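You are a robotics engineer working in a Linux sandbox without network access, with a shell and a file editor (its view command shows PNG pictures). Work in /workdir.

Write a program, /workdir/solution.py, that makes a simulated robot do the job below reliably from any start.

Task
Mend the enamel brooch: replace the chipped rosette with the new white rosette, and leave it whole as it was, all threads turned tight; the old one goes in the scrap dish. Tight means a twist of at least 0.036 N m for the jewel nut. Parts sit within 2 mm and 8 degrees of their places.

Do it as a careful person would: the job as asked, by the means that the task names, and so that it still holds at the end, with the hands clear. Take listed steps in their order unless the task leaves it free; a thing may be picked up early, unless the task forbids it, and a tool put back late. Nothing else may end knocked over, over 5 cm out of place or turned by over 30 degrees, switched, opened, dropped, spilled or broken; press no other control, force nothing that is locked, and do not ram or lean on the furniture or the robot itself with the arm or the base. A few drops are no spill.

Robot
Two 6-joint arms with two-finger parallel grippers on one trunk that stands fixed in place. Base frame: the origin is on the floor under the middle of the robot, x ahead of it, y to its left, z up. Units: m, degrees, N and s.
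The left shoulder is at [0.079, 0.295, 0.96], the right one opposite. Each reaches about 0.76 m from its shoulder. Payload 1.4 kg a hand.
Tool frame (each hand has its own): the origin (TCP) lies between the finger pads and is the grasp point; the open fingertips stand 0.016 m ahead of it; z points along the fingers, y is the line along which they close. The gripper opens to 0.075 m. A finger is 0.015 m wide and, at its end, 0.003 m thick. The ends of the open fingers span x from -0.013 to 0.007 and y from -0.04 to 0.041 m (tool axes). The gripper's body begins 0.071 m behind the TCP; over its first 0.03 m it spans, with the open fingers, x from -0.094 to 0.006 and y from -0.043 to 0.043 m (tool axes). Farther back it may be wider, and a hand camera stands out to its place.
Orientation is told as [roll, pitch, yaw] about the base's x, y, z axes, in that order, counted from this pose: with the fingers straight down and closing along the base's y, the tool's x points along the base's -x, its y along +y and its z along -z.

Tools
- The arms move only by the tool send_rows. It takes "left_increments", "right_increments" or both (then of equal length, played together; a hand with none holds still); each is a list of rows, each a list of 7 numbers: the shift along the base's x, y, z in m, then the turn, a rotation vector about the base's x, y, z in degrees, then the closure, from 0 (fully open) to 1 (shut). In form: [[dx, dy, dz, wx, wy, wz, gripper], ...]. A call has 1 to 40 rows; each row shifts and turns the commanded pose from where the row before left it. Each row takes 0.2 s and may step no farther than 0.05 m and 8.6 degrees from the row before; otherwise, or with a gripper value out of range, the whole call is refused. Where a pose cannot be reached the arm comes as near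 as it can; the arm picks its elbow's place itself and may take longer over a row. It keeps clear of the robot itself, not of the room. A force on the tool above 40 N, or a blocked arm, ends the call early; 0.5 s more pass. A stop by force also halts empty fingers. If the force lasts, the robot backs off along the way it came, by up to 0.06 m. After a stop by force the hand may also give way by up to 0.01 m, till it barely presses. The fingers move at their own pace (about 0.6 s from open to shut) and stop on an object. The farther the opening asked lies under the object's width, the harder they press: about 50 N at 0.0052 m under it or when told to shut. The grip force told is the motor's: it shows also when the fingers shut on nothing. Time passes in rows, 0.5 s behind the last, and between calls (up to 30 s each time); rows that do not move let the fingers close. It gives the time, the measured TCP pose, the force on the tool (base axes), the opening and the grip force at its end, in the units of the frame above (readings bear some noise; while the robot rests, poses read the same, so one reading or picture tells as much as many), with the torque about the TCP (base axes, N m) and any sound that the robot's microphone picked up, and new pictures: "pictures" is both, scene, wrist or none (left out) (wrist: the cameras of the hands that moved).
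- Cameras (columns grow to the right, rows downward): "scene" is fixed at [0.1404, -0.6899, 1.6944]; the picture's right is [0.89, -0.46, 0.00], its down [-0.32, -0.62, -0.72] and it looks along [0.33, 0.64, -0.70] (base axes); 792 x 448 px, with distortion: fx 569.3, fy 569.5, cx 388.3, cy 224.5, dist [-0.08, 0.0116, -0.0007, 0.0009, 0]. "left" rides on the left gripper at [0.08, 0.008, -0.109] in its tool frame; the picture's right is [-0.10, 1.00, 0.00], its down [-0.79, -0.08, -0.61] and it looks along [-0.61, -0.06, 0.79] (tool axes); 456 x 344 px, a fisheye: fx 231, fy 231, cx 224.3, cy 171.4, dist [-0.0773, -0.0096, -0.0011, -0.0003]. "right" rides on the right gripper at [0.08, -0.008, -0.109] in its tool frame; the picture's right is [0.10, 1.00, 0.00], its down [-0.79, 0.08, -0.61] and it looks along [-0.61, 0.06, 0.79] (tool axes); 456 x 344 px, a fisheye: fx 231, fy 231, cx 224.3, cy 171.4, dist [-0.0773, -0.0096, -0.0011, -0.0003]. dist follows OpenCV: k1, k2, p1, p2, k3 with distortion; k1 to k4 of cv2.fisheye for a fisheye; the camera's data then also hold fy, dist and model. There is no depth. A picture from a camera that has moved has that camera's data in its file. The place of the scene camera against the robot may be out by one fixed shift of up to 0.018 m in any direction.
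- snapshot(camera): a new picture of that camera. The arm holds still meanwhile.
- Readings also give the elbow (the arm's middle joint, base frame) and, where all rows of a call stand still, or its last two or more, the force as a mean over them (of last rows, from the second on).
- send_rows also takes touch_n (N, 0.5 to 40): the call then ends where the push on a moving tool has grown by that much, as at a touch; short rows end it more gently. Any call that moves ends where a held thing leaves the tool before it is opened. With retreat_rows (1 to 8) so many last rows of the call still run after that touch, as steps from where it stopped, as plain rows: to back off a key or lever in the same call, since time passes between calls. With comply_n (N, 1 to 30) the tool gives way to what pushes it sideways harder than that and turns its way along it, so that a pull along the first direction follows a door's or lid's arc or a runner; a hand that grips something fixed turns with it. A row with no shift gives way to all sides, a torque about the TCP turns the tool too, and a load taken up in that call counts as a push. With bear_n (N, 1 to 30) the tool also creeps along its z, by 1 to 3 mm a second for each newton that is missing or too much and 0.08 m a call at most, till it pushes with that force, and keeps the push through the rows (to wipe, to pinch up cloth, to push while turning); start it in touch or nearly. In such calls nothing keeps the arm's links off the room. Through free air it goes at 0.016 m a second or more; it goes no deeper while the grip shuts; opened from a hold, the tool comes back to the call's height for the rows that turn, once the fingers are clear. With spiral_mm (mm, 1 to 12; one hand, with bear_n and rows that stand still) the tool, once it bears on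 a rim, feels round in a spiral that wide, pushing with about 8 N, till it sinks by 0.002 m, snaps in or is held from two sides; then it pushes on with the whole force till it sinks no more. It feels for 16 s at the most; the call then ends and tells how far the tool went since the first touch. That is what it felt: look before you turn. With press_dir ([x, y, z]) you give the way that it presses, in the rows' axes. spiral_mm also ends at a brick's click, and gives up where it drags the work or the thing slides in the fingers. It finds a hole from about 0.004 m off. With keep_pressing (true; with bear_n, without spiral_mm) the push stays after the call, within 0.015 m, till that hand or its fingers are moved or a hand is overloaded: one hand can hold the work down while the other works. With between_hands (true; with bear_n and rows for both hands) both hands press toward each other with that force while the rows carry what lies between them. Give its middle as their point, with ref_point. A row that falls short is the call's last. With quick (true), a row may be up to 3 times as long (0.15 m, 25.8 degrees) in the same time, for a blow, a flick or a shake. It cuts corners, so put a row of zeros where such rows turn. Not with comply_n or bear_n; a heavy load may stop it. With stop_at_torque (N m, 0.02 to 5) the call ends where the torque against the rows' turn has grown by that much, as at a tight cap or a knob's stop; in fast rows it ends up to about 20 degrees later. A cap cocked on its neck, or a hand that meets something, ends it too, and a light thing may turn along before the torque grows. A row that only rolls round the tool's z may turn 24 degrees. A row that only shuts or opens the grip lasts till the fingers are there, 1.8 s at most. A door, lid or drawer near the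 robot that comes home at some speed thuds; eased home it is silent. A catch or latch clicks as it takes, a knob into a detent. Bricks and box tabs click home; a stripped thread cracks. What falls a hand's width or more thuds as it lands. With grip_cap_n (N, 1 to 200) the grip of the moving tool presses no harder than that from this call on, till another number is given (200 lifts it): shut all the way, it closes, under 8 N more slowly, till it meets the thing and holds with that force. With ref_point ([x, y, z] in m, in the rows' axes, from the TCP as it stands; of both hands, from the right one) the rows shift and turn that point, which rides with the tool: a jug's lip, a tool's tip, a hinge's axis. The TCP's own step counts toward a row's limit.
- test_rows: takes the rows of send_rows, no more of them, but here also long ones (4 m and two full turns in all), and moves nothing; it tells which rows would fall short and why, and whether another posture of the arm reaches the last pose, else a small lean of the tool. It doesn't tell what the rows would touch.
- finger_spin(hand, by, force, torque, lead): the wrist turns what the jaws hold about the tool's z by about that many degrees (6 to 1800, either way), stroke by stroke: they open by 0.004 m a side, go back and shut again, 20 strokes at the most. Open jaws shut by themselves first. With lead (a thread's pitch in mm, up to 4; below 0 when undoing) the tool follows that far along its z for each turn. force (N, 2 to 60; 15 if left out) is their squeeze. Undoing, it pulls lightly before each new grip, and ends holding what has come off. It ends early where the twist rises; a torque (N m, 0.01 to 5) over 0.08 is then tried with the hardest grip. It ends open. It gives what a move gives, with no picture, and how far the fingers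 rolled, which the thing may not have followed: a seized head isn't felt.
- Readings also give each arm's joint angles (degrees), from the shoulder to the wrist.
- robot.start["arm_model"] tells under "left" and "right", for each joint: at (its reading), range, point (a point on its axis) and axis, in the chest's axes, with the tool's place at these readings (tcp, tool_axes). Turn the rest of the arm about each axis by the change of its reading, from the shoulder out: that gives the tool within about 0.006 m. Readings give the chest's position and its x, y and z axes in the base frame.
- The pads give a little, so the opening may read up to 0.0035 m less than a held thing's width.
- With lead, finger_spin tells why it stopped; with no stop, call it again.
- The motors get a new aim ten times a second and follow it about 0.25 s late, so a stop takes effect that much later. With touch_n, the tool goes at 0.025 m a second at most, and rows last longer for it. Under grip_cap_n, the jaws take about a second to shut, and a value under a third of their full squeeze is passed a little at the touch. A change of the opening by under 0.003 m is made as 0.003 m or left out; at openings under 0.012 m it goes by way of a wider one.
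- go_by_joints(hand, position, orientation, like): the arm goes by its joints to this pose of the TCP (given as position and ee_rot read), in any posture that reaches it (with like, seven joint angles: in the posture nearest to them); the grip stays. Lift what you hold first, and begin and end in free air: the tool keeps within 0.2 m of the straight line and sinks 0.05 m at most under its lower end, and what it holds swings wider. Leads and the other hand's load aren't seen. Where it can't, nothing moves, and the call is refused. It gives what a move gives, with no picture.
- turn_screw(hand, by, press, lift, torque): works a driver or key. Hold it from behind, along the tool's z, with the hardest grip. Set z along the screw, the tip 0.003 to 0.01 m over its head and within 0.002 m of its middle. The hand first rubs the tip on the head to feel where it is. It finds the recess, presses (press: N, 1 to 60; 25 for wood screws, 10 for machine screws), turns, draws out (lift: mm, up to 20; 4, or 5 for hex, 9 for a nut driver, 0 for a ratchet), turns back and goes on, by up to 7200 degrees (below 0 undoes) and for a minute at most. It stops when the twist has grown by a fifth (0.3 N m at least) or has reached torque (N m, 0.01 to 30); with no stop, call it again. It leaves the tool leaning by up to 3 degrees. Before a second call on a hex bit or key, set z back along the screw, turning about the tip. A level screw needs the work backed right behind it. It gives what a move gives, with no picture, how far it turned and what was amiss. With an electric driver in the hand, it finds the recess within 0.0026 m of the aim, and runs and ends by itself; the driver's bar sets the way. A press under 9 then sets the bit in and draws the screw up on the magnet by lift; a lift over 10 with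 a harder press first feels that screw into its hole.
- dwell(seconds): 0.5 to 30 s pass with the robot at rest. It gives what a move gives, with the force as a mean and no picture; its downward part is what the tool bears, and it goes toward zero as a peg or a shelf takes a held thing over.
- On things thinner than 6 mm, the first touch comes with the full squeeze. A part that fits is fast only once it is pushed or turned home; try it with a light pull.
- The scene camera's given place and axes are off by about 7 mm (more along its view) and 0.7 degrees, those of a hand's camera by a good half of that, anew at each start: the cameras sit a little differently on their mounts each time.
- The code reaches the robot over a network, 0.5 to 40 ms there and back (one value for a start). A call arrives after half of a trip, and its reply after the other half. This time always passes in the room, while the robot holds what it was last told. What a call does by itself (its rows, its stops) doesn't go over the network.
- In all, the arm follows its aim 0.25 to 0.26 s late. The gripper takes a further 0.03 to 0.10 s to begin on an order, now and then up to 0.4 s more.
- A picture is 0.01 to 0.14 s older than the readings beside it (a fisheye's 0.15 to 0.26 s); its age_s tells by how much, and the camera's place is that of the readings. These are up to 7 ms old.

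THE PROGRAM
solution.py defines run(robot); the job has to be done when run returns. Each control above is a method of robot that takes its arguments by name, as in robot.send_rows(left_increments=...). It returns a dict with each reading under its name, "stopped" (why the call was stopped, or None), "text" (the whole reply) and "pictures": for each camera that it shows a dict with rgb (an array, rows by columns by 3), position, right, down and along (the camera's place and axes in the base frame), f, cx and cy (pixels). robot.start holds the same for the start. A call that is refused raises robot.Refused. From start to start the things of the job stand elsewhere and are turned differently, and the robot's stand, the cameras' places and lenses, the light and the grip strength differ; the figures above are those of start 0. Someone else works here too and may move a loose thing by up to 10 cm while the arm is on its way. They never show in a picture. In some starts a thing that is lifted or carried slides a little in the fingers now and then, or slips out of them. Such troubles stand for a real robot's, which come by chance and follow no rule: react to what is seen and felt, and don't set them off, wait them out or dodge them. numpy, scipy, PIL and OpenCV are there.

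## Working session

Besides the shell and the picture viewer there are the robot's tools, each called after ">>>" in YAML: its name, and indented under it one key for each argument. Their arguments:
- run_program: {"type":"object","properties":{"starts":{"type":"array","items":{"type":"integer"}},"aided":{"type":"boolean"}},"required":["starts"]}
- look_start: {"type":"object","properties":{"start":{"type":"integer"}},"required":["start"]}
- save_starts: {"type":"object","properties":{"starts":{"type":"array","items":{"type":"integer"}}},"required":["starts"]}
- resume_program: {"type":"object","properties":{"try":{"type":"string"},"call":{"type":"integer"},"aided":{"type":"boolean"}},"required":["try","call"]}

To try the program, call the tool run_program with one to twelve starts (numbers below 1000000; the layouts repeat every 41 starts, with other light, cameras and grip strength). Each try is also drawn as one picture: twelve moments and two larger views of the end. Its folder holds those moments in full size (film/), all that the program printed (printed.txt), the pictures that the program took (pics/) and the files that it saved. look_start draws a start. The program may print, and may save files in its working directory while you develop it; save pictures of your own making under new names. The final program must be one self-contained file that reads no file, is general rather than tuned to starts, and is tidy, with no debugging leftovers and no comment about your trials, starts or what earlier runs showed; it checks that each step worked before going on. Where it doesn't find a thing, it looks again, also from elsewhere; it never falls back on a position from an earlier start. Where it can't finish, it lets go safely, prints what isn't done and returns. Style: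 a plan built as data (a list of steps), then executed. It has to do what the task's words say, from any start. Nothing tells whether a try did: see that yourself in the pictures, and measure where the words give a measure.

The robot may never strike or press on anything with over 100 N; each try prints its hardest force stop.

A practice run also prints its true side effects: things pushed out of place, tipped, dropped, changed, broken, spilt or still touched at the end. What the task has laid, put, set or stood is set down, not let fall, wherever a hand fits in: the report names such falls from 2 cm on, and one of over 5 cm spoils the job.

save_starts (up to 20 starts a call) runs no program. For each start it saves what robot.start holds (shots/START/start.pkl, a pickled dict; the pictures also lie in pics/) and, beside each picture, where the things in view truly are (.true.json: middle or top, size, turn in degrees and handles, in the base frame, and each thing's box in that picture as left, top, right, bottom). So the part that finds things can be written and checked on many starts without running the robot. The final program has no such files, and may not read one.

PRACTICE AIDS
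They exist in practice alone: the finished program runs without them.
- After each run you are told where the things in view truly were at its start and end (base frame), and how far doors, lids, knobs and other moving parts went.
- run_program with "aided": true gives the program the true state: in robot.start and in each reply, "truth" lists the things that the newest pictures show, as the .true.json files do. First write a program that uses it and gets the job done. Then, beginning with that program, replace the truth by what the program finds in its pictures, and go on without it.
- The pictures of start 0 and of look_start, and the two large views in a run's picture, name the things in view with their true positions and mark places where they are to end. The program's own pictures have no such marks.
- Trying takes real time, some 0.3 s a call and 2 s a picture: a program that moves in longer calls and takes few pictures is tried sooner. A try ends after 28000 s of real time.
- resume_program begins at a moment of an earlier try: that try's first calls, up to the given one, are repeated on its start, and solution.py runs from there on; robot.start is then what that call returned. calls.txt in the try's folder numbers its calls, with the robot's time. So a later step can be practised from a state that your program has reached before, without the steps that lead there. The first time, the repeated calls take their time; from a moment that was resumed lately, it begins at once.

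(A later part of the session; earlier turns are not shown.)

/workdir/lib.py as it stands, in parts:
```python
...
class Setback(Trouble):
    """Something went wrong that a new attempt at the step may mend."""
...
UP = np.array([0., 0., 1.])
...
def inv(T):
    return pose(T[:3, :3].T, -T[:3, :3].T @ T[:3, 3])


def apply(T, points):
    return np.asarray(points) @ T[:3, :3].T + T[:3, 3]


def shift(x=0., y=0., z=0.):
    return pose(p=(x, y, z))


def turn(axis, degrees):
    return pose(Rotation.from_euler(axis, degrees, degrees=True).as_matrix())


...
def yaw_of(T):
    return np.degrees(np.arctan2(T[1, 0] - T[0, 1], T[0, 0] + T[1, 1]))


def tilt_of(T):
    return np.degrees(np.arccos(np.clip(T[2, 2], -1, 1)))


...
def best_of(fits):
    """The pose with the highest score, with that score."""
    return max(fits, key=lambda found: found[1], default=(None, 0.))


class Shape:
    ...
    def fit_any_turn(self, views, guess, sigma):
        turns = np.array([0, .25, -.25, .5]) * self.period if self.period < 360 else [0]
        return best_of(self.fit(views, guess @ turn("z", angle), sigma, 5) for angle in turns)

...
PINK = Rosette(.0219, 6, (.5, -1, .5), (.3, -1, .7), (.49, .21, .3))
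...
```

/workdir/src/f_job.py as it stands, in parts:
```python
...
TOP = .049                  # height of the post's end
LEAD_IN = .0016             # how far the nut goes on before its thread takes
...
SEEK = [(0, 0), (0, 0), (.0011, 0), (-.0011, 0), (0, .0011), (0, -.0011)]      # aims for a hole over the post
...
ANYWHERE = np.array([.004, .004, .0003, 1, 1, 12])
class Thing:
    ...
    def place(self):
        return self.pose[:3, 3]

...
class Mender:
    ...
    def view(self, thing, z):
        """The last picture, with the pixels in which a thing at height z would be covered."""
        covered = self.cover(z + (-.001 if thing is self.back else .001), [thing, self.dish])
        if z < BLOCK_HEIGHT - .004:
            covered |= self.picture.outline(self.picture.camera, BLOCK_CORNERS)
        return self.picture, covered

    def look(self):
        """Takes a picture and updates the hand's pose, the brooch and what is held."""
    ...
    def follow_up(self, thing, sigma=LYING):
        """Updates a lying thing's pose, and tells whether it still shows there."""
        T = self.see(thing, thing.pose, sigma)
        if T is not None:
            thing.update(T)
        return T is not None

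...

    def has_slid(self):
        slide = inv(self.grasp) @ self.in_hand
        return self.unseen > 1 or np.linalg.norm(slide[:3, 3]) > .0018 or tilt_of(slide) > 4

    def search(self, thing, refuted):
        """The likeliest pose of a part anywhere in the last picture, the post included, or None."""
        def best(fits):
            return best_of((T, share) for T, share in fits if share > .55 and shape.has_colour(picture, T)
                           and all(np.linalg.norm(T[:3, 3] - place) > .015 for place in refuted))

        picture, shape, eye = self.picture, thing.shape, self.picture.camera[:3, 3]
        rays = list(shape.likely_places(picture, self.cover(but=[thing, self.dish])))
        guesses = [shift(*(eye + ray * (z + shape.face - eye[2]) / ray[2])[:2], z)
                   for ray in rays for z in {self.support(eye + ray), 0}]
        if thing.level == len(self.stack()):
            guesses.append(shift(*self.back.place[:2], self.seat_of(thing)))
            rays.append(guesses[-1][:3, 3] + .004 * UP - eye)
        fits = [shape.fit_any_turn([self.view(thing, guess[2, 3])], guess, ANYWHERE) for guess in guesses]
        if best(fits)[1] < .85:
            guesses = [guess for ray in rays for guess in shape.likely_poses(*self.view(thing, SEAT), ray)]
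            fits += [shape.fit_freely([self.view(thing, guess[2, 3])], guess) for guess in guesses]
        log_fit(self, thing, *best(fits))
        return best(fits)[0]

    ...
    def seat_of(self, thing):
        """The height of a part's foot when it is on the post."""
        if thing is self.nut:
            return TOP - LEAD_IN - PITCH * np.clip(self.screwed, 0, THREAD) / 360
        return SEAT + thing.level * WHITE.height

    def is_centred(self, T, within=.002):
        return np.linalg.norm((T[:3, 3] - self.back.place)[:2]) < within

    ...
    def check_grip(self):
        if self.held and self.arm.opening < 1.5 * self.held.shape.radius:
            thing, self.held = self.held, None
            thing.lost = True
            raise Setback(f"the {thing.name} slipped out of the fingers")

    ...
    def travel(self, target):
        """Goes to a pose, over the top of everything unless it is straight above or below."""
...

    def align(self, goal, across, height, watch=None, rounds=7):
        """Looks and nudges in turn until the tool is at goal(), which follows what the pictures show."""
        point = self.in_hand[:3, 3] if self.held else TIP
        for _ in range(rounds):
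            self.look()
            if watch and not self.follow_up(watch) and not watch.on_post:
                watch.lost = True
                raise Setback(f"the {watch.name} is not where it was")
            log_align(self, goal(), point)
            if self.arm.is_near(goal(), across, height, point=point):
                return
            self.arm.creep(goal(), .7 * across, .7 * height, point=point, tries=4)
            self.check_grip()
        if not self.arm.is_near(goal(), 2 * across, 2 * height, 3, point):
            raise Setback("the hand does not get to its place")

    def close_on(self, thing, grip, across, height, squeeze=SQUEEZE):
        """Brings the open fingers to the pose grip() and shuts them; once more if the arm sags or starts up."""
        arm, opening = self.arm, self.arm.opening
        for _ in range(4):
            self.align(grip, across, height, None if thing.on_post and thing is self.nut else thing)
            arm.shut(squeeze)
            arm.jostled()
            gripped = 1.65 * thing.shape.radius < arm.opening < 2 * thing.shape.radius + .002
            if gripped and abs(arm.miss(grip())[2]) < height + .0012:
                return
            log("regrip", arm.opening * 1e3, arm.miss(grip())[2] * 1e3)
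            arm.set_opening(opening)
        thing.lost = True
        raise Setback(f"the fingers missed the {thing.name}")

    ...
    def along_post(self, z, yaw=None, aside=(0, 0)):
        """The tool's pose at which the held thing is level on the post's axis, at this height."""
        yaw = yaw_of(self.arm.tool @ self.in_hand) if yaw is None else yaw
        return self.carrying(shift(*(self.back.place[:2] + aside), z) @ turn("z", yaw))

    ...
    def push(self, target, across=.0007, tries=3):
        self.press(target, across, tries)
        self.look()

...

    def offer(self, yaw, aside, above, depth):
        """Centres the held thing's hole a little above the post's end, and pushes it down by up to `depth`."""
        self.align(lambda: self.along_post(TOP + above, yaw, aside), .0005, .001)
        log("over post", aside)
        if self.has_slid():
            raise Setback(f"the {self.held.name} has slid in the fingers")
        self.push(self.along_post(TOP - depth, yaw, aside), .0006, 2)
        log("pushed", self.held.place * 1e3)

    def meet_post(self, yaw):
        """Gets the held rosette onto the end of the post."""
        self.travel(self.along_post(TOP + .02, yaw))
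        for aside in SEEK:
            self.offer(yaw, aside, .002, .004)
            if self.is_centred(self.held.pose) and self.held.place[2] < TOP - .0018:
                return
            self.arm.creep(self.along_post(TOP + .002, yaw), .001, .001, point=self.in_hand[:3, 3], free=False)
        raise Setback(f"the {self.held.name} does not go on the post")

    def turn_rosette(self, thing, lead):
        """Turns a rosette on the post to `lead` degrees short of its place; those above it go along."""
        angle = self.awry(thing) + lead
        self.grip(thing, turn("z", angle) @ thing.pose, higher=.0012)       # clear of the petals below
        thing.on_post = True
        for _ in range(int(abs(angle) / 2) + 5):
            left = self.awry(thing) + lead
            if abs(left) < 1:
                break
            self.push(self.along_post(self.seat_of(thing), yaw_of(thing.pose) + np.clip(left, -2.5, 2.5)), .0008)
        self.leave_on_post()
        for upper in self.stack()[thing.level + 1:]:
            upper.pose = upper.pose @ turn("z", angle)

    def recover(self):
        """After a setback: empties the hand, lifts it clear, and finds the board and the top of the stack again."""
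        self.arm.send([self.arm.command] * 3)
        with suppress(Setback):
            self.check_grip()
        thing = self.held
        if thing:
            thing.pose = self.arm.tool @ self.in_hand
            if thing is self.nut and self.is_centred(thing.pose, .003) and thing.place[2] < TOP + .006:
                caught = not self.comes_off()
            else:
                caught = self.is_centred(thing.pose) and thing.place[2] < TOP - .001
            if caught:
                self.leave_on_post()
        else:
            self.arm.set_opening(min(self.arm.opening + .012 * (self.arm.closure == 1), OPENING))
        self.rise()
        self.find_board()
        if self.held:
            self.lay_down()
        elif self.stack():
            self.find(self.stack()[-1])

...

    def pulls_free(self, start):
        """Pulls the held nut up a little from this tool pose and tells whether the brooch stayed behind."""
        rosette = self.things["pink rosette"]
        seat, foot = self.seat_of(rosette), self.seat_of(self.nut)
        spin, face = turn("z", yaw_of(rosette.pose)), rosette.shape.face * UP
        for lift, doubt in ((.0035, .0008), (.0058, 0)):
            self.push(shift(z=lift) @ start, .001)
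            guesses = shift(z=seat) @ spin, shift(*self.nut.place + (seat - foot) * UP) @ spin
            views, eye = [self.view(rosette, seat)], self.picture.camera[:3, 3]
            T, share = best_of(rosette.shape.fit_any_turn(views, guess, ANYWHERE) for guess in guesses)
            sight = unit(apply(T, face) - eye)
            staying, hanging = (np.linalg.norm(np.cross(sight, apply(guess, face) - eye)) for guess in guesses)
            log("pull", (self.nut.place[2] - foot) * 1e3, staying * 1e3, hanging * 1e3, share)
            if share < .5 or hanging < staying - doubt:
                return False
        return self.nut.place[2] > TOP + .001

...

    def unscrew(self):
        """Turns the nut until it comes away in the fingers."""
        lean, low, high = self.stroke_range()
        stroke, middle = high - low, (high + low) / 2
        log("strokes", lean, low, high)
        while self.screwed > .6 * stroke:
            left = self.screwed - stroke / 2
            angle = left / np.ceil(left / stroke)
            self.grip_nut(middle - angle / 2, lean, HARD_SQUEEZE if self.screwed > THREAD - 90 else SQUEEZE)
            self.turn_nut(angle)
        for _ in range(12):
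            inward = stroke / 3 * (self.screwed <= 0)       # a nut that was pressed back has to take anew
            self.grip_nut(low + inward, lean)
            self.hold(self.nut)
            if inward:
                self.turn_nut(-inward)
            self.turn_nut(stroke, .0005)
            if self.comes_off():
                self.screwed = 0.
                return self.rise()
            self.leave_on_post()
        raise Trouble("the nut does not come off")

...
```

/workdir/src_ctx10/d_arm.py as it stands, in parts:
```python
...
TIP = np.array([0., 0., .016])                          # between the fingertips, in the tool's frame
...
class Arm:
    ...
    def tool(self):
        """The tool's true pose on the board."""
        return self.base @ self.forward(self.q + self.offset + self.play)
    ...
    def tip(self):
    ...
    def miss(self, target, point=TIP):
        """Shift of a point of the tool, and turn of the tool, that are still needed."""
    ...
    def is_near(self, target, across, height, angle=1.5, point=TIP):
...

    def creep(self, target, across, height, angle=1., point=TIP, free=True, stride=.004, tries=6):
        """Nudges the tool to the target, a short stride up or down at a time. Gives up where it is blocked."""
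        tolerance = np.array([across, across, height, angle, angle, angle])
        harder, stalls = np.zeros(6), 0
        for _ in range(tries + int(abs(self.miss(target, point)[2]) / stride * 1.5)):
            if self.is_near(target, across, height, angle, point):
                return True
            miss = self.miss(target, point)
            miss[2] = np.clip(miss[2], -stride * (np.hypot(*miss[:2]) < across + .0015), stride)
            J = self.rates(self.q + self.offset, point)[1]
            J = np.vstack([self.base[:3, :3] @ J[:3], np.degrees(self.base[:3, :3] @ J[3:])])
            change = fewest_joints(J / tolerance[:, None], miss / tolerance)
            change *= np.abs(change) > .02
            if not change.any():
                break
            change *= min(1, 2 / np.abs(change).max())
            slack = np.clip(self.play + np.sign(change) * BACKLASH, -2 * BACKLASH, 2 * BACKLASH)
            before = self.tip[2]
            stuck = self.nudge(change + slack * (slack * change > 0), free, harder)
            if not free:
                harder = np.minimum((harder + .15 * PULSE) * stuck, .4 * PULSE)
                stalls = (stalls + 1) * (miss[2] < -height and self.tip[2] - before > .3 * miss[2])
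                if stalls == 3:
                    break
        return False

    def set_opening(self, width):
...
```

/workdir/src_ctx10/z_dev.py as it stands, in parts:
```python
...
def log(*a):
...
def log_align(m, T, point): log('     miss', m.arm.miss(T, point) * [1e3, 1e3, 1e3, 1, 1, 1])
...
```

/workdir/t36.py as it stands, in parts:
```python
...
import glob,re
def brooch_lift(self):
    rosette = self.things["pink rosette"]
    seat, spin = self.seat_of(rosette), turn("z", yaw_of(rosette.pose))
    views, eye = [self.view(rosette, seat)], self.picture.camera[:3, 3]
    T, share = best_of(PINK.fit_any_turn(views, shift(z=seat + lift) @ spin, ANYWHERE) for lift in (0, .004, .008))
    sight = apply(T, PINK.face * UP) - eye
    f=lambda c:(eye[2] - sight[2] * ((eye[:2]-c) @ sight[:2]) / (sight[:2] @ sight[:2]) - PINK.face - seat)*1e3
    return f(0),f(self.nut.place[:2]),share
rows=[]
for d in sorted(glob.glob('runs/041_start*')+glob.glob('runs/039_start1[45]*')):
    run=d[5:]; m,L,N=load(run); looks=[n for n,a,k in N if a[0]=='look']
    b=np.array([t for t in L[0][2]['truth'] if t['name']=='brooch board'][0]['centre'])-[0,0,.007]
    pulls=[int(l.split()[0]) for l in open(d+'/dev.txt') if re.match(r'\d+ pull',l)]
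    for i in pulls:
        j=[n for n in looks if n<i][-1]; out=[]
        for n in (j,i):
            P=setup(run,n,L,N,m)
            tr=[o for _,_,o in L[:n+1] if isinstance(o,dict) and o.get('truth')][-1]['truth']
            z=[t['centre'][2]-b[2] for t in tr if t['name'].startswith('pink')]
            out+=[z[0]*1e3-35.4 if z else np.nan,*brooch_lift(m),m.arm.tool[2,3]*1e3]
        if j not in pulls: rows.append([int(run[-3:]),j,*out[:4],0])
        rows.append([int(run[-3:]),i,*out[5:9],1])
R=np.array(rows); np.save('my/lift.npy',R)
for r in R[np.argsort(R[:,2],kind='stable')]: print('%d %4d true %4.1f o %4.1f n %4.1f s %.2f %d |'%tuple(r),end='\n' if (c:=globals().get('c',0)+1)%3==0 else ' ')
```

```bash
cd /workdir; python3 - <<'EOF'
s=open('src/f_job.py').read()
old=s[s.index("    def pulls_free("):s.index("    def unscrew(")]
new='''    def brooch_lift(self):
        """How far the brooch hangs over its seat: the height at which the pink rosette shows on the post's axis."""
        rosette, eye = self.things["pink rosette"], self.picture.camera[:3, 3]
        seat, spin = self.seat_of(rosette), turn("z", yaw_of(rosette.pose))
        views = [self.view(rosette, seat)]
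        T, share = best_of(PINK.fit_any_turn(views, shift(z=seat + lift) @ spin, ANYWHERE) for lift in (0, .004, .008))
        sight = apply(T, PINK.face * UP) - eye
        lift = eye[2] - sight[2] * (eye[:2] @ sight[:2]) / (sight[:2] @ sight[:2]) - PINK.face - seat
        log("pull", self.arm.tip[2] * 1e3, lift * 1e3, share)
        return lift if share > .5 else .003

    def comes_off(self):
        """Lifts the held nut off the post bit by bit. If the brooch comes along, lowers it again and says no."""
        self.look()
        start, lift = self.arm.tool, self.brooch_lift()
        limit = np.clip(lift + .0012, .0019, .0029)
        for rise in (.0032, .0055, .008, .011):
            if lift < limit:
                self.push(shift(z=rise) @ start, .001)
                lift = self.brooch_lift()
        if lift < limit:
            return True
        seated = shift(z=min(self.arm.tool[2, 3] - lift - start[2, 3], 0)) @ start
        for patience in np.linspace(.0007, .002, 6):
            if self.arm.miss(seated, self.in_hand[:3, 3])[2] < -patience:
                self.push(seated)
        return False

'''
s=s.replace(old,new)
s=s.replace("if thing is self.nut and self.is_centred(thing.pose, .003) and thing.place[2] < TOP + .006:","if thing is self.nut and self.is_centred(thing.pose, .005) and thing.place[2] < TOP + .016:")
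old=s[s.index("    def align("):s.index("    def close_on(")]
new='''    def align(self, goal, across, height, watch=None, floor=-1.):
        """Looks and nudges in turn until the tool is at goal(), or what it holds has dipped under `floor`."""
        point = self.in_hand[:3, 3] if self.held else TIP
        for _ in range(10):
            self.look()
            if watch and not self.follow_up(watch) and not watch.on_post:
                watch.lost = True
                raise Setback(f"the {watch.name} is not where it was")
            log_align(self, goal(), point)
            if self.arm.is_near(goal(), across, height, point=point) or apply(self.arm.tool, point)[2] < floor:
                return
            self.arm.creep(goal(), .7 * across, .7 * height, point=point, tries=4, floor=floor)
            self.check_grip()
            if apply(self.arm.tool, point)[2] < floor:
                return self.look()
        if not self.arm.is_near(goal(), 2 * across, 2 * height, 3, point):
            raise Setback("the hand does not get to its place")

'''
s=s.replace(old,new)
old=s[s.index("    def offer("):s.index("    def turn_rosette(")]
new='''    def approach_post(self, yaw):
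        """Brings the held thing high over the post, and makes sure that it still sits as it was taken."""
        for height in (.02, .014):
            self.travel(self.along_post(TOP + height, yaw))
            self.look()
            if not self.unseen:
                break
        self.check_hold()

    def offer(self, yaw, aside, above, caught, depth):
        """Centres the held thing's hole `above` the post's end and pushes it down by up to `depth`.

        Should it dip as low as `caught` meanwhile, it is not raised again, as the brooch might come along.
        """
        self.align(lambda: self.along_post(TOP + above, yaw, aside), .0005, .001, floor=TOP + caught)
        log("over post", aside)
        self.check_hold()
        self.push(self.along_post(TOP - depth, yaw, aside), .0006, 2)
        log("pushed", self.held.place * 1e3)

    def meet_post(self, yaw):
        """Gets the held rosette onto the end of the post."""
        self.approach_post(yaw)
        for aside in SEEK:
            self.offer(yaw, aside, above=.002, caught=-.0018, depth=.004)
            if self.is_centred(self.held.pose) and self.held.place[2] < TOP - .0018:
                return
            self.arm.creep(self.along_post(TOP + .002, yaw), .001, .001, point=self.in_hand[:3, 3], free=False)
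        raise Setback(f"the {self.held.name} does not go on the post")

'''
s=s.replace(old,new)
old=s[s.index("    def has_slid("):s.index("    def search(")]
new='''    def check_hold(self):
        slide = inv(self.grasp) @ self.in_hand
        if self.unseen > 1 or np.linalg.norm(slide[:3, 3]) > .0018 or tilt_of(slide) > 4:
            raise Setback(f"the {self.held.name} has slid in the fingers")

'''
s=s.replace(old,new)
s=s.replace('''            self.travel(self.along_post(TOP + .02, yaw))
            self.screwed = 0.
            self.offer(yaw, aside, .0035, LEAD_IN + .001)
''','''            self.screwed = 0.
            self.approach_post(yaw)
            self.offer(yaw, aside, above=.0035, caught=.0008, depth=LEAD_IN + .001)
''')
open('src/f_job.py','w').write(s)
s=open('src/d_arm.py').read()
s=s.replace('''    def creep(self, target, across, height, angle=1., point=TIP, free=True, stride=.004, tries=6):
        """Nudges the tool to the target, a short stride up or down at a time. Gives up where it is blocked."""
        tolerance = np.array([across, across, height, angle, angle, angle])
''','''    def creep(self, target, across, height, point=TIP, free=True, stride=.004, tries=6, floor=-1.):
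        """Nudges the tool to the target, a short stride up or down at a time, until blocked or under `floor`."""
        tolerance = np.array([across, across, height, 1, 1, 1])
''')
s=s.replace('''            if self.is_near(target, across, height, angle, point):
                return True
''','''            if self.is_near(target, across, height, 1, point) or apply(self.tool, point)[2] < floor:
                break
''')
s=s.replace('''                if stalls == 3:
                    break
        return False
''','''                if stalls == 3:
                    break
''')
open('src/d_arm.py','w').write(s)
EOF
grep -n "has_slid\|creep(" src/*.py; ./build.sh
```

```text
src/d_arm.py:309:    def creep(self, target, across, height, point=TIP, free=True, stride=.004, tries=6, floor=-1.):
src/f_job.py:455:            self.arm.creep(goal(), .7 * across, .7 * height, point=point, tries=4, floor=floor)
src/f_job.py:502:        arm.creep(shift(z=.002) @ grip(), .001, .001)
src/f_job.py:538:        self.arm.creep(target, across, .0006, point=self.in_hand[:3, 3], free=False, stride=.003, tries=tries)
src/f_job.py:605:            self.arm.creep(self.along_post(TOP + .002, yaw), .001, .001, point=self.in_hand[:3, 3], free=False)
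```

```bash
cd /workdir; python3 - <<'EOF'
s=open('src/f_job.py').read()
s=s.replace('''            if apply(self.arm.tool, point)[2] < floor:
                return self.look()
''','')
open('src/f_job.py','w').write(s)
EOF
./build.sh
```

```text
(no output)
```

>>> run_program:
  starts: [270,311,352,338,379,341,359,328,340,345,330,335]
  aided: true

```text
start 270: the program ran to its end; ended at 1308 s after 945 calls; force stops 0; side effects: none; picture: runs/042_start270/film.png
truly, at the start (base frame, m): new white rosette middle [0.518, 0.225, 0.77], turned -80.0 degrees; pink rosette middle [0.558, 0.13, 0.794], turned -90.0 degrees; yellow rosette middle [0.558, 0.13, 0.8], turned -90.0 degrees; jewel nut middle [0.558, 0.13, 0.809], turned -90.0 degrees; chipped rosette middle [0.558, 0.13, 0.789], turned -90.0 degrees; scrap dish top [0.578, -0.03, 0.763], turned 180.0 degrees; brooch back middle [0.547, 0.13, 0.791], turned -90.0 degrees; brooch board middle [0.558, 0.13, 0.766], turned -90.0 degrees; scrap dish middle [0.578, -0.03, 0.768], turned -90.0 degrees
truly, at the end (base frame, m): new white rosette middle [0.558, 0.13, 0.789], turned -90.0 degrees; pink rosette middle [0.558, 0.13, 0.794], turned -90.0 degrees; yellow rosette middle [0.558, 0.13, 0.8], turned -91.0 degrees; jewel nut middle [0.558, 0.13, 0.809], turned 41.0 degrees; chipped rosette middle [0.576, -0.023, 0.766], turned -107.0 degrees; scrap dish top [0.578, -0.03, 0.763], turned 180.0 degrees; brooch back middle [0.547, 0.13, 0.791], turned -91.0 degrees; brooch board middle [0.558, 0.13, 0.766], turned -90.0 degrees; scrap dish middle [0.578, -0.03, 0.768], turned -90.0 degrees; brooch leaflet middle [0.8, 0.082, 0.883], turned -91.0 degrees; orange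 earring card middle [0.73, 0.35, 0.753], turned -85.0 degrees; purple earring card middle [0.815, 0.345, 0.753], turned -94.0 degrees; scarf middle [0.614, -0.444, 0.773], its own corners [[0.585, -0.471, 0.755], [0.535, -0.53, 0.797], [0.547, -0.358, 0.75], [0.649, -0.341, 0.75]], 23% lying open
The brooch is mended.
real 1867 cpu 25 calls 946

start 311: the program ran to its end; ended at 1397 s after 1041 calls; force stops 0; side effects: none; picture: runs/042_start311/film.png
truly, at the start (base frame, m): new white rosette middle [0.518, 0.225, 0.77], turned -80.0 degrees; pink rosette middle [0.558, 0.13, 0.794], turned -90.0 degrees; yellow rosette middle [0.558, 0.13, 0.8], turned -90.0 degrees; jewel nut middle [0.558, 0.13, 0.809], turned -90.0 degrees; chipped rosette middle [0.558, 0.13, 0.789], turned -90.0 degrees; scrap dish top [0.578, -0.03, 0.763], turned -180.0 degrees; brooch back middle [0.547, 0.13, 0.791], turned -90.0 degrees; brooch board middle [0.558, 0.13, 0.766], turned -90.0 degrees; scrap dish middle [0.578, -0.03, 0.768], turned -90.0 degrees
truly, at the end (base frame, m): new white rosette middle [0.558, 0.13, 0.789], turned -92.0 degrees; pink rosette middle [0.558, 0.13, 0.794], turned -93.0 degrees; yellow rosette middle [0.558, 0.13, 0.8], turned -94.0 degrees; jewel nut middle [0.558, 0.13, 0.809], turned -2.0 degrees; chipped rosette middle [0.579, -0.03, 0.766], turned -92.0 degrees; scrap dish top [0.578, -0.03, 0.763], turned 180.0 degrees; brooch back middle [0.547, 0.13, 0.791], turned -91.0 degrees; brooch board middle [0.558, 0.13, 0.766], turned -90.0 degrees; scrap dish middle [0.578, -0.03, 0.768], turned -90.0 degrees; brooch leaflet middle [0.8, 0.083, 0.883], turned -91.0 degrees; orange earring card middle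 [0.73, 0.35, 0.753], turned -85.0 degrees; purple earring card middle [0.815, 0.345, 0.753], turned -94.0 degrees; scarf middle [0.615, -0.443, 0.773], its own corners [[0.585, -0.47, 0.755], [0.535, -0.53, 0.797], [0.547, -0.358, 0.75], [0.649, -0.34, 0.75]], 23% lying open
The brooch is mended.
real 1937 cpu 31 calls 1042

start 352: the program ran to its end; ended at 1224 s after 861 calls; force stops 0; side effects: none; picture: runs/042_start352/film.png
truly, at the start (base frame, m): new white rosette middle [0.518, 0.225, 0.77], turned -80.0 degrees; pink rosette middle [0.558, 0.13, 0.794], turned -90.0 degrees; yellow rosette middle [0.558, 0.13, 0.8], turned -90.0 degrees; jewel nut middle [0.558, 0.13, 0.809], turned -90.0 degrees; chipped rosette middle [0.558, 0.13, 0.789], turned -90.0 degrees; scrap dish top [0.578, -0.03, 0.763], turned -180.0 degrees; brooch back middle [0.547, 0.13, 0.791], turned -90.0 degrees; brooch board middle [0.558, 0.13, 0.766], turned -90.0 degrees; scrap dish middle [0.578, -0.03, 0.768], turned -90.0 degrees
truly, at the end (base frame, m): new white rosette middle [0.558, 0.131, 0.789], turned -89.0 degrees; pink rosette middle [0.558, 0.131, 0.794], turned -92.0 degrees; yellow rosette middle [0.558, 0.13, 0.8], turned -89.0 degrees; jewel nut middle [0.558, 0.13, 0.809], turned 45.0 degrees; chipped rosette middle [0.583, -0.025, 0.766], turned -107.0 degrees; scrap dish top [0.578, -0.03, 0.763], turned 180.0 degrees; brooch back middle [0.547, 0.13, 0.791], turned -90.0 degrees; brooch board middle [0.558, 0.13, 0.766], turned -90.0 degrees; scrap dish middle [0.578, -0.03, 0.768], turned -90.0 degrees; brooch leaflet middle [0.8, 0.083, 0.883], turned -91.0 degrees; orange earring card middle [0.73, 0.35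, 0.753], turned -85.0 degrees; purple earring card middle [0.815, 0.345, 0.753], turned -94.0 degrees; scarf middle [0.615, -0.443, 0.773], its own corners [[0.585, -0.47, 0.755], [0.535, -0.53, 0.797], [0.547, -0.358, 0.75], [0.649, -0.34, 0.75]], 23% lying open
The brooch is mended.
real 1753 cpu 25 calls 862

start 338: the program ran to its end; ended at 2022 s after 1665 calls; force stops 0; side effects: none; picture: runs/042_start338/film.png
truly, at the start (base frame, m): new white rosette middle [0.468, 0.125, 0.77], turned -80.0 degrees; pink rosette middle [0.508, 0.03, 0.794], turned -90.0 degrees; yellow rosette middle [0.508, 0.03, 0.8], turned -90.0 degrees; jewel nut middle [0.508, 0.03, 0.809], turned -90.0 degrees; chipped rosette middle [0.508, 0.03, 0.789], turned -90.0 degrees; scrap dish top [0.528, -0.13, 0.763], turned 180.0 degrees; brooch back middle [0.497, 0.03, 0.791], turned -90.0 degrees; scrap dish middle [0.528, -0.13, 0.768], turned -90.0 degrees; brooch board middle [0.508, 0.03, 0.766], turned -90.0 degrees
truly, at the end (base frame, m): new white rosette middle [0.508, 0.029, 0.789], turned -137.0 degrees; pink rosette middle [0.508, 0.029, 0.794], turned -94.0 degrees; yellow rosette middle [0.508, 0.029, 0.8], turned -91.0 degrees; jewel nut middle [0.508, 0.029, 0.809], turned -22.0 degrees; chipped rosette middle [0.532, -0.124, 0.766], turned -117.0 degrees; scrap dish top [0.528, -0.13, 0.763], turned 180.0 degrees; brooch back middle [0.497, 0.03, 0.791], turned -91.0 degrees; brooch board middle [0.508, 0.03, 0.766], turned -90.0 degrees; scrap dish middle [0.528, -0.13, 0.768], turned -90.0 degrees; brooch leaflet middle [0.736, -0.024, 0.883], turned -91.0 degrees; orange earring card middle [0.68, 0.25, 0.753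], turned -85.0 degrees; purple earring card middle [0.765, 0.245, 0.753], turned -94.0 degrees; scarf middle [0.564, -0.544, 0.773], its own corners [[0.535, -0.571, 0.755], [0.485, -0.63, 0.797], [0.497, -0.458, 0.75], [0.599, -0.441, 0.75]], 23% lying open
truly, parts that move: postal scale tare button slides from 0 (shut) to 2 (open) mm: -0 at the start, -0 to -0 on the way, -0 at the end
Setback: stopped in row 8 (left hand): the held thing left the tool; the commanded pose is now the measured one
Setback: stopped in row 7 (left hand): the held thing left the tool; the commanded pose is now the measured one
Setback: stopped in row 6 (left hand): the held thing left the tool; the commanded pose is now the measured one
Setback: stopped in row 8 (left hand): the held thing left the tool; the commanded pose is now the measured one
Setback: stopped in row 1 (left hand): the held thing left the tool; the commanded pose is now the measured one
The brooch is mended.
real 2614 cpu 49 calls 1666

start 379: the program ran to its end; ended at 1322 s after 1020 calls; force stops 0; side effects: none; picture: runs/042_start379/film.png
truly, at the start (base frame, m): new white rosette middle [0.468, 0.125, 0.77], turned -80.0 degrees; pink rosette middle [0.508, 0.03, 0.794], turned -90.0 degrees; yellow rosette middle [0.508, 0.03, 0.8], turned -90.0 degrees; jewel nut middle [0.508, 0.03, 0.809], turned -90.0 degrees; chipped rosette middle [0.508, 0.03, 0.789], turned -90.0 degrees; scrap dish top [0.528, -0.13, 0.763], turned 180.0 degrees; brooch back middle [0.497, 0.03, 0.791], turned -90.0 degrees; brooch board middle [0.508, 0.03, 0.766], turned -90.0 degrees; scrap dish middle [0.528, -0.13, 0.768], turned -90.0 degrees
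truly, at the end (base frame, m): new white rosette middle [0.508, 0.03, 0.789], turned -92.0 degrees; pink rosette middle [0.508, 0.03, 0.794], turned -92.0 degrees; yellow rosette middle [0.508, 0.03, 0.8], turned -94.0 degrees; jewel nut middle [0.508, 0.03, 0.809], turned -4.0 degrees; chipped rosette middle [0.533, -0.125, 0.766], turned -117.0 degrees; scrap dish top [0.528, -0.13, 0.763], turned 180.0 degrees; brooch back middle [0.497, 0.03, 0.791], turned -91.0 degrees; brooch board middle [0.508, 0.03, 0.766], turned -90.0 degrees; scrap dish middle [0.528, -0.13, 0.768], turned -90.0 degrees; brooch leaflet middle [0.736, -0.024, 0.883], turned -91.0 degrees; orange earring card middle [0.68, 0.25, 0.753], turned -85.0 degrees; purple earring card middle [0.765, 0.245, 0.753], turned -94.0 degrees; scarf middle [0.564, -0.544, 0.773], its own corners [[0.535, -0.571, 0.755], [0.485, -0.63, 0.797], [0.497, -0.458, 0.75], [0.599, -0.441, 0.75]], 23% lying open
truly, parts that move: postal scale tare button slides from 0 (shut) to 2 (open) mm: -0 at the start, -0 to -0 on the way, -0 at the end
The brooch is mended.
real 1834 cpu 29 calls 1021

start 341: the program ran to its end; ended at 1569 s after 1184 calls; force stops 0; side effects: none; picture: runs/042_start341/film.png
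truly, at the start (base frame, m): new white rosette middle [0.468, 0.025, 0.77], turned -80.0 degrees; pink rosette middle [0.508, -0.07, 0.794], turned -90.0 degrees; yellow rosette middle [0.508, -0.07, 0.8], turned -90.0 degrees; jewel nut middle [0.508, -0.07, 0.809], turned -90.0 degrees; chipped rosette middle [0.508, -0.07, 0.789], turned -90.0 degrees; scrap dish top [0.528, -0.23, 0.763], turned 180.0 degrees; brooch back middle [0.497, -0.07, 0.791], turned -90.0 degrees; brooch board middle [0.508, -0.07, 0.766], turned -90.0 degrees; scrap dish middle [0.528, -0.23, 0.768], turned -90.0 degrees
truly, at the end (base frame, m): new white rosette middle [0.507, -0.071, 0.789], turned -88.0 degrees; pink rosette middle [0.507, -0.071, 0.794], turned -89.0 degrees; yellow rosette middle [0.507, -0.07, 0.8], turned -30.0 degrees; jewel nut middle [0.508, -0.07, 0.809], turned 40.0 degrees; chipped rosette middle [0.525, -0.23, 0.766], turned -111.0 degrees; scrap dish top [0.528, -0.23, 0.763], turned 180.0 degrees; brooch back middle [0.497, -0.07, 0.791], turned -90.0 degrees; brooch board middle [0.508, -0.07, 0.766], turned -90.0 degrees; scrap dish middle [0.528, -0.23, 0.768], turned -90.0 degrees; brooch leaflet middle [0.752, -0.12, 0.883], turned -90.0 degrees; orange earring card middle [0.68, 0.15, 0.753], turned -85.0 degrees; purple earring card middle [0.765, 0.145, 0.753], turned -94.0 degrees
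Setback: the hand does not get to its place
Setback: the hand does not get to its place
Setback: stopped in row 12 (right hand): the held thing left the tool; the commanded pose is now the measured one
The brooch is mended.
real 2124 cpu 36 calls 1185

start 359: the program ran to its end; ended at 1379 s after 1002 calls; force stops 0; side effects: none; picture: runs/042_start359/film.png
truly, at the start (base frame, m): new white rosette middle [0.468, 0.025, 0.77], turned -80.0 degrees; pink rosette middle [0.508, -0.07, 0.794], turned -90.0 degrees; yellow rosette middle [0.508, -0.07, 0.8], turned -90.0 degrees; jewel nut middle [0.508, -0.07, 0.809], turned -90.0 degrees; chipped rosette middle [0.508, -0.07, 0.789], turned -90.0 degrees; scrap dish top [0.528, -0.23, 0.763], turned 180.0 degrees; scrap dish middle [0.528, -0.23, 0.768], turned -90.0 degrees; brooch back middle [0.497, -0.07, 0.791], turned -90.0 degrees; brooch board middle [0.508, -0.07, 0.766], turned -90.0 degrees
truly, at the end (base frame, m): new white rosette middle [0.508, -0.07, 0.789], turned -90.0 degrees; pink rosette middle [0.508, -0.07, 0.794], turned -93.0 degrees; yellow rosette middle [0.508, -0.07, 0.8], turned -89.0 degrees; jewel nut middle [0.508, -0.071, 0.809], turned 30.0 degrees; chipped rosette middle [0.533, -0.226, 0.766], turned 24.0 degrees; scrap dish top [0.528, -0.23, 0.763], turned 180.0 degrees; brooch back middle [0.497, -0.07, 0.791], turned -91.0 degrees; brooch board middle [0.508, -0.07, 0.766], turned -90.0 degrees; scrap dish middle [0.528, -0.23, 0.768], turned -90.0 degrees; brooch leaflet middle [0.752, -0.12, 0.883], turned -90.0 degrees; orange earring card middle [0.68, 0.15, 0.753], turned -85.0 degrees; purple earring card middle [0.765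, 0.145, 0.753], turned -94.0 degrees
Setback: the jewel nut has slid in the fingers
The brooch is mended.
real 1901 cpu 27 calls 1003

start 328: the program ran to its end; ended at 1308 s after 946 calls; force stops 0; side effects: none; picture: runs/042_start328/film.png
truly, at the start (base frame, m): new white rosette middle [0.468, 0.175, 0.77], turned -80.0 degrees; pink rosette middle [0.508, 0.08, 0.794], turned -90.0 degrees; yellow rosette middle [0.508, 0.08, 0.8], turned -90.0 degrees; jewel nut middle [0.508, 0.08, 0.809], turned -90.0 degrees; chipped rosette middle [0.508, 0.08, 0.789], turned -90.0 degrees; scrap dish top [0.528, -0.08, 0.763], turned 180.0 degrees; brooch back middle [0.497, 0.08, 0.791], turned -90.0 degrees; brooch board middle [0.508, 0.08, 0.766], turned -90.0 degrees; scrap dish middle [0.528, -0.08, 0.768], turned -90.0 degrees; orange earring card middle [0.68, 0.3, 0.753], turned -85.0 degrees
truly, at the end (base frame, m): new white rosette middle [0.508, 0.079, 0.789], turned -91.0 degrees; pink rosette middle [0.508, 0.079, 0.794], turned -91.0 degrees; yellow rosette middle [0.508, 0.079, 0.8], turned -95.0 degrees; jewel nut middle [0.508, 0.08, 0.809], turned -1.0 degrees; chipped rosette middle [0.531, -0.075, 0.766], turned -113.0 degrees; scrap dish top [0.528, -0.08, 0.763], turned 180.0 degrees; brooch back middle [0.497, 0.08, 0.791], turned -91.0 degrees; brooch board middle [0.508, 0.08, 0.766], turned -90.0 degrees; scrap dish middle [0.528, -0.08, 0.768], turned -90.0 degrees; brooch leaflet middle [0.752, 0.03, 0.883], turned -90.0 degrees; orange earring card middle [0.68, 0.3, 0.753], turned -85.0 degrees; scarf middle [0.564, -0.494, 0.773], its own corners [[0.535, -0.521, 0.755], [0.485, -0.58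, 0.797], [0.497, -0.408, 0.75], [0.599, -0.391, 0.75]], 23% lying open; purple earring card middle [0.765, 0.295, 0.753], turned -94.0 degrees
truly, parts that move: label printer power button slides from 0 (shut) to 2 (open) mm: -0 at the start, -0 to -0 on the way, -0 at the end; label printer print button slides from 0 (shut) to 2 (open) mm: -0 at the start, -0 to -0 on the way, -0 at the end; postal scale tare button slides from 0 (shut) to 2 (open) mm: -0 at the start, -0 to -0 on the way, -0 at the end
Setback: the yellow rosette is not where it was
The brooch is mended.
real 1802 cpu 29 calls 947

start 340: the program ran to its end; ended at 1237 s after 871 calls; force stops 0; side effects: none; picture: runs/042_start340/film.png
truly, at the start (base frame, m): new white rosette middle [0.418, 0.075, 0.77], turned -80.0 degrees; pink rosette middle [0.458, -0.02, 0.794], turned -90.0 degrees; yellow rosette middle [0.458, -0.02, 0.8], turned -90.0 degrees; jewel nut middle [0.458, -0.02, 0.809], turned -90.0 degrees; chipped rosette middle [0.458, -0.02, 0.789], turned -90.0 degrees; scrap dish top [0.478, -0.18, 0.763], turned 180.0 degrees; scrap dish middle [0.478, -0.18, 0.768], turned -90.0 degrees; brooch back middle [0.447, -0.02, 0.791], turned -90.0 degrees; brooch board middle [0.458, -0.02, 0.766], turned -90.0 degrees
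truly, at the end (base frame, m): new white rosette middle [0.458, -0.021, 0.789], turned -91.0 degrees; pink rosette middle [0.458, -0.02, 0.794], turned -90.0 degrees; yellow rosette middle [0.459, -0.021, 0.8], turned -92.0 degrees; jewel nut middle [0.458, -0.021, 0.809], turned -13.0 degrees; chipped rosette middle [0.48, -0.178, 0.766], turned -14.0 degrees; scrap dish top [0.478, -0.179, 0.763], turned -180.0 degrees; brooch back middle [0.447, -0.02, 0.791], turned -91.0 degrees; brooch board middle [0.458, -0.02, 0.766], turned -90.0 degrees; scrap dish middle [0.478, -0.179, 0.768], turned -90.0 degrees; brooch leaflet middle [0.702, -0.07, 0.883], turned -90.0 degrees; orange earring card middle [0.63, 0.2, 0.753], turned -85.0 degrees; purple earring card middle [0.715, 0.195, 0.753], turned -94.0 degrees
The brooch is mended.
real 1751 cpu 27 calls 872

start 345: the program ran to its end; ended at 1206 s after 842 calls; force stops 0; side effects: none; picture: runs/042_start345/film.png
truly, at the start (base frame, m): new white rosette middle [0.418, 0.125, 0.77], turned -80.0 degrees; pink rosette middle [0.458, 0.03, 0.794], turned -90.0 degrees; yellow rosette middle [0.458, 0.03, 0.8], turned -90.0 degrees; jewel nut middle [0.458, 0.03, 0.809], turned -90.0 degrees; chipped rosette middle [0.458, 0.03, 0.789], turned -90.0 degrees; scrap dish top [0.478, -0.13, 0.763], turned -180.0 degrees; brooch back middle [0.447, 0.03, 0.791], turned -90.0 degrees; brooch board middle [0.458, 0.03, 0.766], turned -90.0 degrees; scrap dish middle [0.478, -0.13, 0.768], turned -90.0 degrees; orange earring card middle [0.63, 0.25, 0.753], turned -85.0 degrees; brooch leaflet middle [0.69, -0.022, 0.883], turned -91.0 degrees
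truly, at the end (base frame, m): new white rosette middle [0.458, 0.03, 0.789], turned -88.0 degrees; pink rosette middle [0.458, 0.03, 0.794], turned -89.0 degrees; yellow rosette middle [0.458, 0.03, 0.8], turned -90.0 degrees; jewel nut middle [0.458, 0.03, 0.809], turned -77.0 degrees; chipped rosette middle [0.477, -0.126, 0.766], turned 179.0 degrees; scrap dish top [0.478, -0.13, 0.763], turned 180.0 degrees; brooch back middle [0.447, 0.03, 0.791], turned -91.0 degrees; brooch board middle [0.458, 0.03, 0.766], turned -90.0 degrees; scrap dish middle [0.478, -0.13, 0.768], turned -90.0 degrees; brooch leaflet middle [0.69, -0.022, 0.883], turned -91.0 degrees; orange earring card middle [0.63, 0.25, 0.753], turned -85.0 degrees; scarf middle [0.515, -0.543, 0.773], its own corners [[0.485, -0.57, 0.755], [0.435, -0.63, 0.797], [0.447, -0.458, 0.75], [0.549, -0.44, 0.75]], 23% lying open; purple earring card middle [0.715, 0.245, 0.753], turned -94.0 degrees
The brooch is mended.
real 1684 cpu 25 calls 843

start 330: the program ran to its end; ended at 1197 s after 834 calls; force stops 0; side effects: none; picture: runs/042_start330/film.png
truly, at the start (base frame, m): new white rosette middle [0.368, 0.125, 0.77], turned -80.0 degrees; pink rosette middle [0.408, 0.03, 0.794], turned -90.0 degrees; yellow rosette middle [0.408, 0.03, 0.8], turned -90.0 degrees; jewel nut middle [0.408, 0.03, 0.809], turned -90.0 degrees; chipped rosette middle [0.408, 0.03, 0.789], turned -90.0 degrees; scrap dish top [0.428, -0.13, 0.763], turned 180.0 degrees; brooch back middle [0.397, 0.03, 0.791], turned -90.0 degrees; brooch board middle [0.408, 0.03, 0.766], turned -90.0 degrees; scrap dish middle [0.428, -0.13, 0.768], turned -90.0 degrees; orange earring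 card middle [0.58, 0.25, 0.753], turned -85.0 degrees; brooch leaflet middle [0.652, -0.02, 0.883], turned -90.0 degrees; purple earring card middle [0.665, 0.245, 0.753], turned -94.0 degrees
truly, at the end (base frame, m): new white rosette middle [0.408, 0.029, 0.789], turned -89.0 degrees; pink rosette middle [0.408, 0.029, 0.794], turned -89.0 degrees; yellow rosette middle [0.408, 0.029, 0.8], turned -89.0 degrees; jewel nut middle [0.408, 0.03, 0.809], turned 20.0 degrees; chipped rosette middle [0.424, -0.125, 0.766], turned -4.0 degrees; scrap dish top [0.428, -0.13, 0.763], turned 180.0 degrees; brooch back middle [0.397, 0.03, 0.791], turned -91.0 degrees; brooch board middle [0.408, 0.03, 0.766], turned -90.0 degrees; scrap dish middle [0.428, -0.13, 0.768], turned -90.0 degrees; brooch leaflet middle [0.652, -0.02, 0.883], turned -90.0 degrees; orange earring card middle [0.58, 0.25, 0.753], turned -85.0 degrees; scarf middle [0.464, -0.544, 0.773], its own corners [[0.435, -0.571, 0.755], [0.385, -0.63, 0.797], [0.397, -0.458, 0.75], [0.499, -0.441, 0.75]], 23% lying open; purple earring card middle [0.665, 0.245, 0.753], turned -94.0 degrees
The brooch is mended.
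real 1634 cpu 31 calls 835

start 335: the program ran to its end; ended at 1229 s after 892 calls; force stops 0; side effects: none; picture: runs/042_start335/film.png
truly, at the start (base frame, m): new white rosette middle [0.368, 0.025, 0.77], turned -80.0 degrees; pink rosette middle [0.408, -0.07, 0.794], turned -90.0 degrees; yellow rosette middle [0.408, -0.07, 0.8], turned -90.0 degrees; jewel nut middle [0.408, -0.07, 0.809], turned -90.0 degrees; chipped rosette middle [0.408, -0.07, 0.789], turned -90.0 degrees; scrap dish top [0.428, -0.23, 0.763], turned 180.0 degrees; scrap dish middle [0.428, -0.23, 0.768], turned -90.0 degrees; brooch back middle [0.397, -0.07, 0.791], turned -90.0 degrees; brooch board middle [0.408, -0.07, 0.766], turned -90.0 degrees; brooch leaflet middle [0.652, -0.12, 0.883], turned -90.0 degrees; padded mailer middle [0.63, -0.42, 0.757], turned -88.0 degrees; orange earring card middle [0.58, 0.15, 0.753], turned -85.0 degrees
truly, at the end (base frame, m): new white rosette middle [0.408, -0.07, 0.789], turned -89.0 degrees; pink rosette middle [0.408, -0.07, 0.794], turned -90.0 degrees; yellow rosette middle [0.408, -0.07, 0.8], turned -91.0 degrees; jewel nut middle [0.408, -0.07, 0.809], turned 18.0 degrees; chipped rosette middle [0.427, -0.228, 0.766], turned -110.0 degrees; scrap dish top [0.428, -0.23, 0.763], turned 180.0 degrees; brooch back middle [0.397, -0.07, 0.791], turned -91.0 degrees; brooch board middle [0.408, -0.07, 0.766], turned -90.0 degrees; scrap dish middle [0.428, -0.23, 0.768], turned -90.0 degrees; brooch leaflet middle [0.652, -0.12, 0.883], turned -90.0 degrees; orange earring card middle [0.58, 0.15, 0.753], turned -85.0 degrees; purple earring card middle [0.665, 0.145, 0.753], turned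 -94.0 degrees; order slip middle [0.595, 0.42, 0.75], turned -90.0 degrees
truly, parts that move: postal scale tare button slides from 0 (shut) to 2 (open) mm: -0 at the start, -0 to -0 on the way, -0 at the end
The brooch is mended.
real 1695 cpu 26 calls 893
```

```bash
cd /workdir; grep -n -A1 "RECOVER\|=====" runs/042_start338/dev.txt | grep -v "^--" | sed 's/| back.*//' | cut -c1-220; grep -n " take \|Setback\|regrip" runs/042_start338/dev.txt | cut -c1-120
```

```text
1:0 ===== choose_arm 
2-      jewel [ 0  0 50] y-90 t0 | yellow [ 0  0 41] y-90 t0 | pink [ 0  0 35] y-90 t0 | chipped [ 0  0 30] y-90 t0 | new [-40  95  11] y-80 t0 
3:1 ===== survey 
4-      jewel [ 0  0 50] y-90 t0 | yellow [ 0  0 41] y-90 t0 | pink [ 0  0 35] y-90 t0 | chipped [ 0  0 30] y-90 t0 | new [-40  95  11] y-80 t0 
25:19 ===== lay_aside jewel nut 
26-      jewel [ 0  0 50] y-90 t0 | yellow [ 0  0 41] y-90 t0 | pink [ 0  0 35] y-90 t0 | chipped [ 0  0 30] y-90 t0 | new [-40  95  11] y-80 t0 
277:287 ===== lay_aside yellow rosette 
278-      jewel [-75 -33   6] y-18 t0 | yellow [ 0 -1 41] y-86 t0 | pink [ 0 -1 35] y-87 t0 | chipped [ 0 -1 30] y-87 t0 | new [-40  95  11] y-80 t0 
335:348 ===== lay_aside pink rosette 
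336-      jewel [-75 -33   6] y-18 t0 | yellow [-74  29   3] y-87 t0 | pink [ 1 -1 35] y-88 t0 | chipped [ 0 -1 30] y-87 t0 | new [-40  95  11] y-80 t0 
401:419 ===== scrap chipped rosette 
402-      jewel [-75 -33   6] y-18 t0 | yellow [-74  29   3] y-87 t0 | pink [15 75  3] y-87 t0 | chipped [-1 -1 30] y-88 t0 | new [-40  95  11] y-80 t0 
475:488 ===== thread_on new rosette 
476-      jewel [-75 -33   6] y-18 t0 | yellow [-74  29   3] y-87 t0 | pink [15 75  3] y-87 t0 | chipped [  24 -154    7] y-117 t0 | new [-40  95  11] y-80 t0 
507:516 RECOVER 
508-      jewel [-75 -33   6] y-18 t0 | yellow [-74  29   3] y-87 t0 | pink [15 75  3] y-87 t0 | chipped [  24 -154    7] y-117 t0 | new [-35  40  19] y-98 t36 
577:585 RECOVER 
578-      jewel [-75 -33   6] y-18 t0 | yellow [-74  29   3] y-87 t0 | pink [15 75  3] y-87 t0 | chipped [  24 -154    7] y-117 t0 | new [-76 133   3] y-99 t0 
610:614 RECOVER 
611-      jewel [-75 -33   6] y-18 t0 | yellow [-74  29   3] y-87 t0 | pink [15 75  3] y-87 t0 | chipped [  24 -154    7] y-117 t0 | new [-78 135   3] y-105 t0 
647:649 RECOVER 
648-      jewel [-75 -33   6] y-18 t0 | yellow [-74  29   3] y-87 t0 | pink [15 75  3] y-87 t0 | chipped [  24 -154    7] y-117 t0 | new [-83 141   3] y-123 t0 
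736:928 RECOVER 
737-      jewel [-75 -33   6] y-18 t0 | yellow [-74  29   3] y-87 t0 | pink [15 75  3] y-87 t1 | chipped [  24 -154    7] y-117 t0 | new [38 68  8] y-115 t12 
864:1065 ===== thread_on pink rosette 
865-      jewel [-75 -33   6] y-18 t0 | yellow [-74  29   3] y-87 t0 | pink [15 75  3] y-88 t0 | chipped [  24 -154    7] y-117 t0 | new [ 0  0 30] y-128 t0 
930:1126 ===== thread_on yellow rosette 
931-      jewel [-75 -33   6] y-18 t0 | yellow [-74  29   3] y-87 t0 | pink [ 0 -1 35] y-85 t0 | chipped [  24 -154    7] y-117 t0 | new [ 0  0 30] y-128 t0 
987:1176 ===== screw_on jewel nut 
988-      jewel [-75 -33   6] y-18 t0 | yellow [ 0 -1 41] y-85 t0 | pink [ 0  0 35] y-85 t0 | chipped [  24 -154    7] y-117 t0 | new [ 0  0 30] y-128 t0 
1060:1235 ===== tighten jewel nut 
1061-      jewel [ 0 -1 54] y-113 t0 | yellow [ 0 -1 41] y-74 t0 | pink [ 0 -1 35] y-94 t0 | chipped [  24 -154    7] y-117 t0 | new [ 0 -1 30] y-139 t0 
1505:1662 ===== inspect 
1506-      jewel [ 0 -1 50] y-22 t0 | yellow [ 0 -1 41] y-91 t0 | pink [ 0 -1 35] y-94 t0 | chipped [  24 -154    7] y-117 t0 | new [ 0 -1 30] y-137 t0 
285:289 take yellow rosette -25.8 18 
342:350 take pink rosette -28.09 18 
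408:421 take chipped rosette -20.48 18 
478:488 take new rosette -12.39 18 
506:Setback: stopped in row 8 (left hand): the held thing left the tool; the commanded pose is now the measured one
515:524 take new rosette -74.24 -15 
552:562 take new rosette -75.74 14 
576:Setback: stopped in row 7 (left hand): the held thing left the tool; the commanded pose is now the measured one
585:594 take new rosette -75.84 18 
609:Setback: stopped in row 6 (left hand): the held thing left the tool; the commanded pose is now the measured one
618:623 take new rosette -82.04 18 
646:Setback: stopped in row 8 (left hand): the held thing left the tool; the commanded pose is now the measured one
655:658 take new rosette 34.1 0 
735:Setback: stopped in row 1 (left hand): the held thing left the tool; the commanded pose is now the measured one
744:936 take new rosette 88.2 -15 
793:990 take new rosette 91.24 0 
867:1065 take pink rosette -27.81 18 
933:1126 take yellow rosette -27.0 18 
990:1176 take jewel nut -15.0 26 
1308:1479 take new rosette -30.33 18 
1358:1521 take yellow rosette -10.59 18 
```

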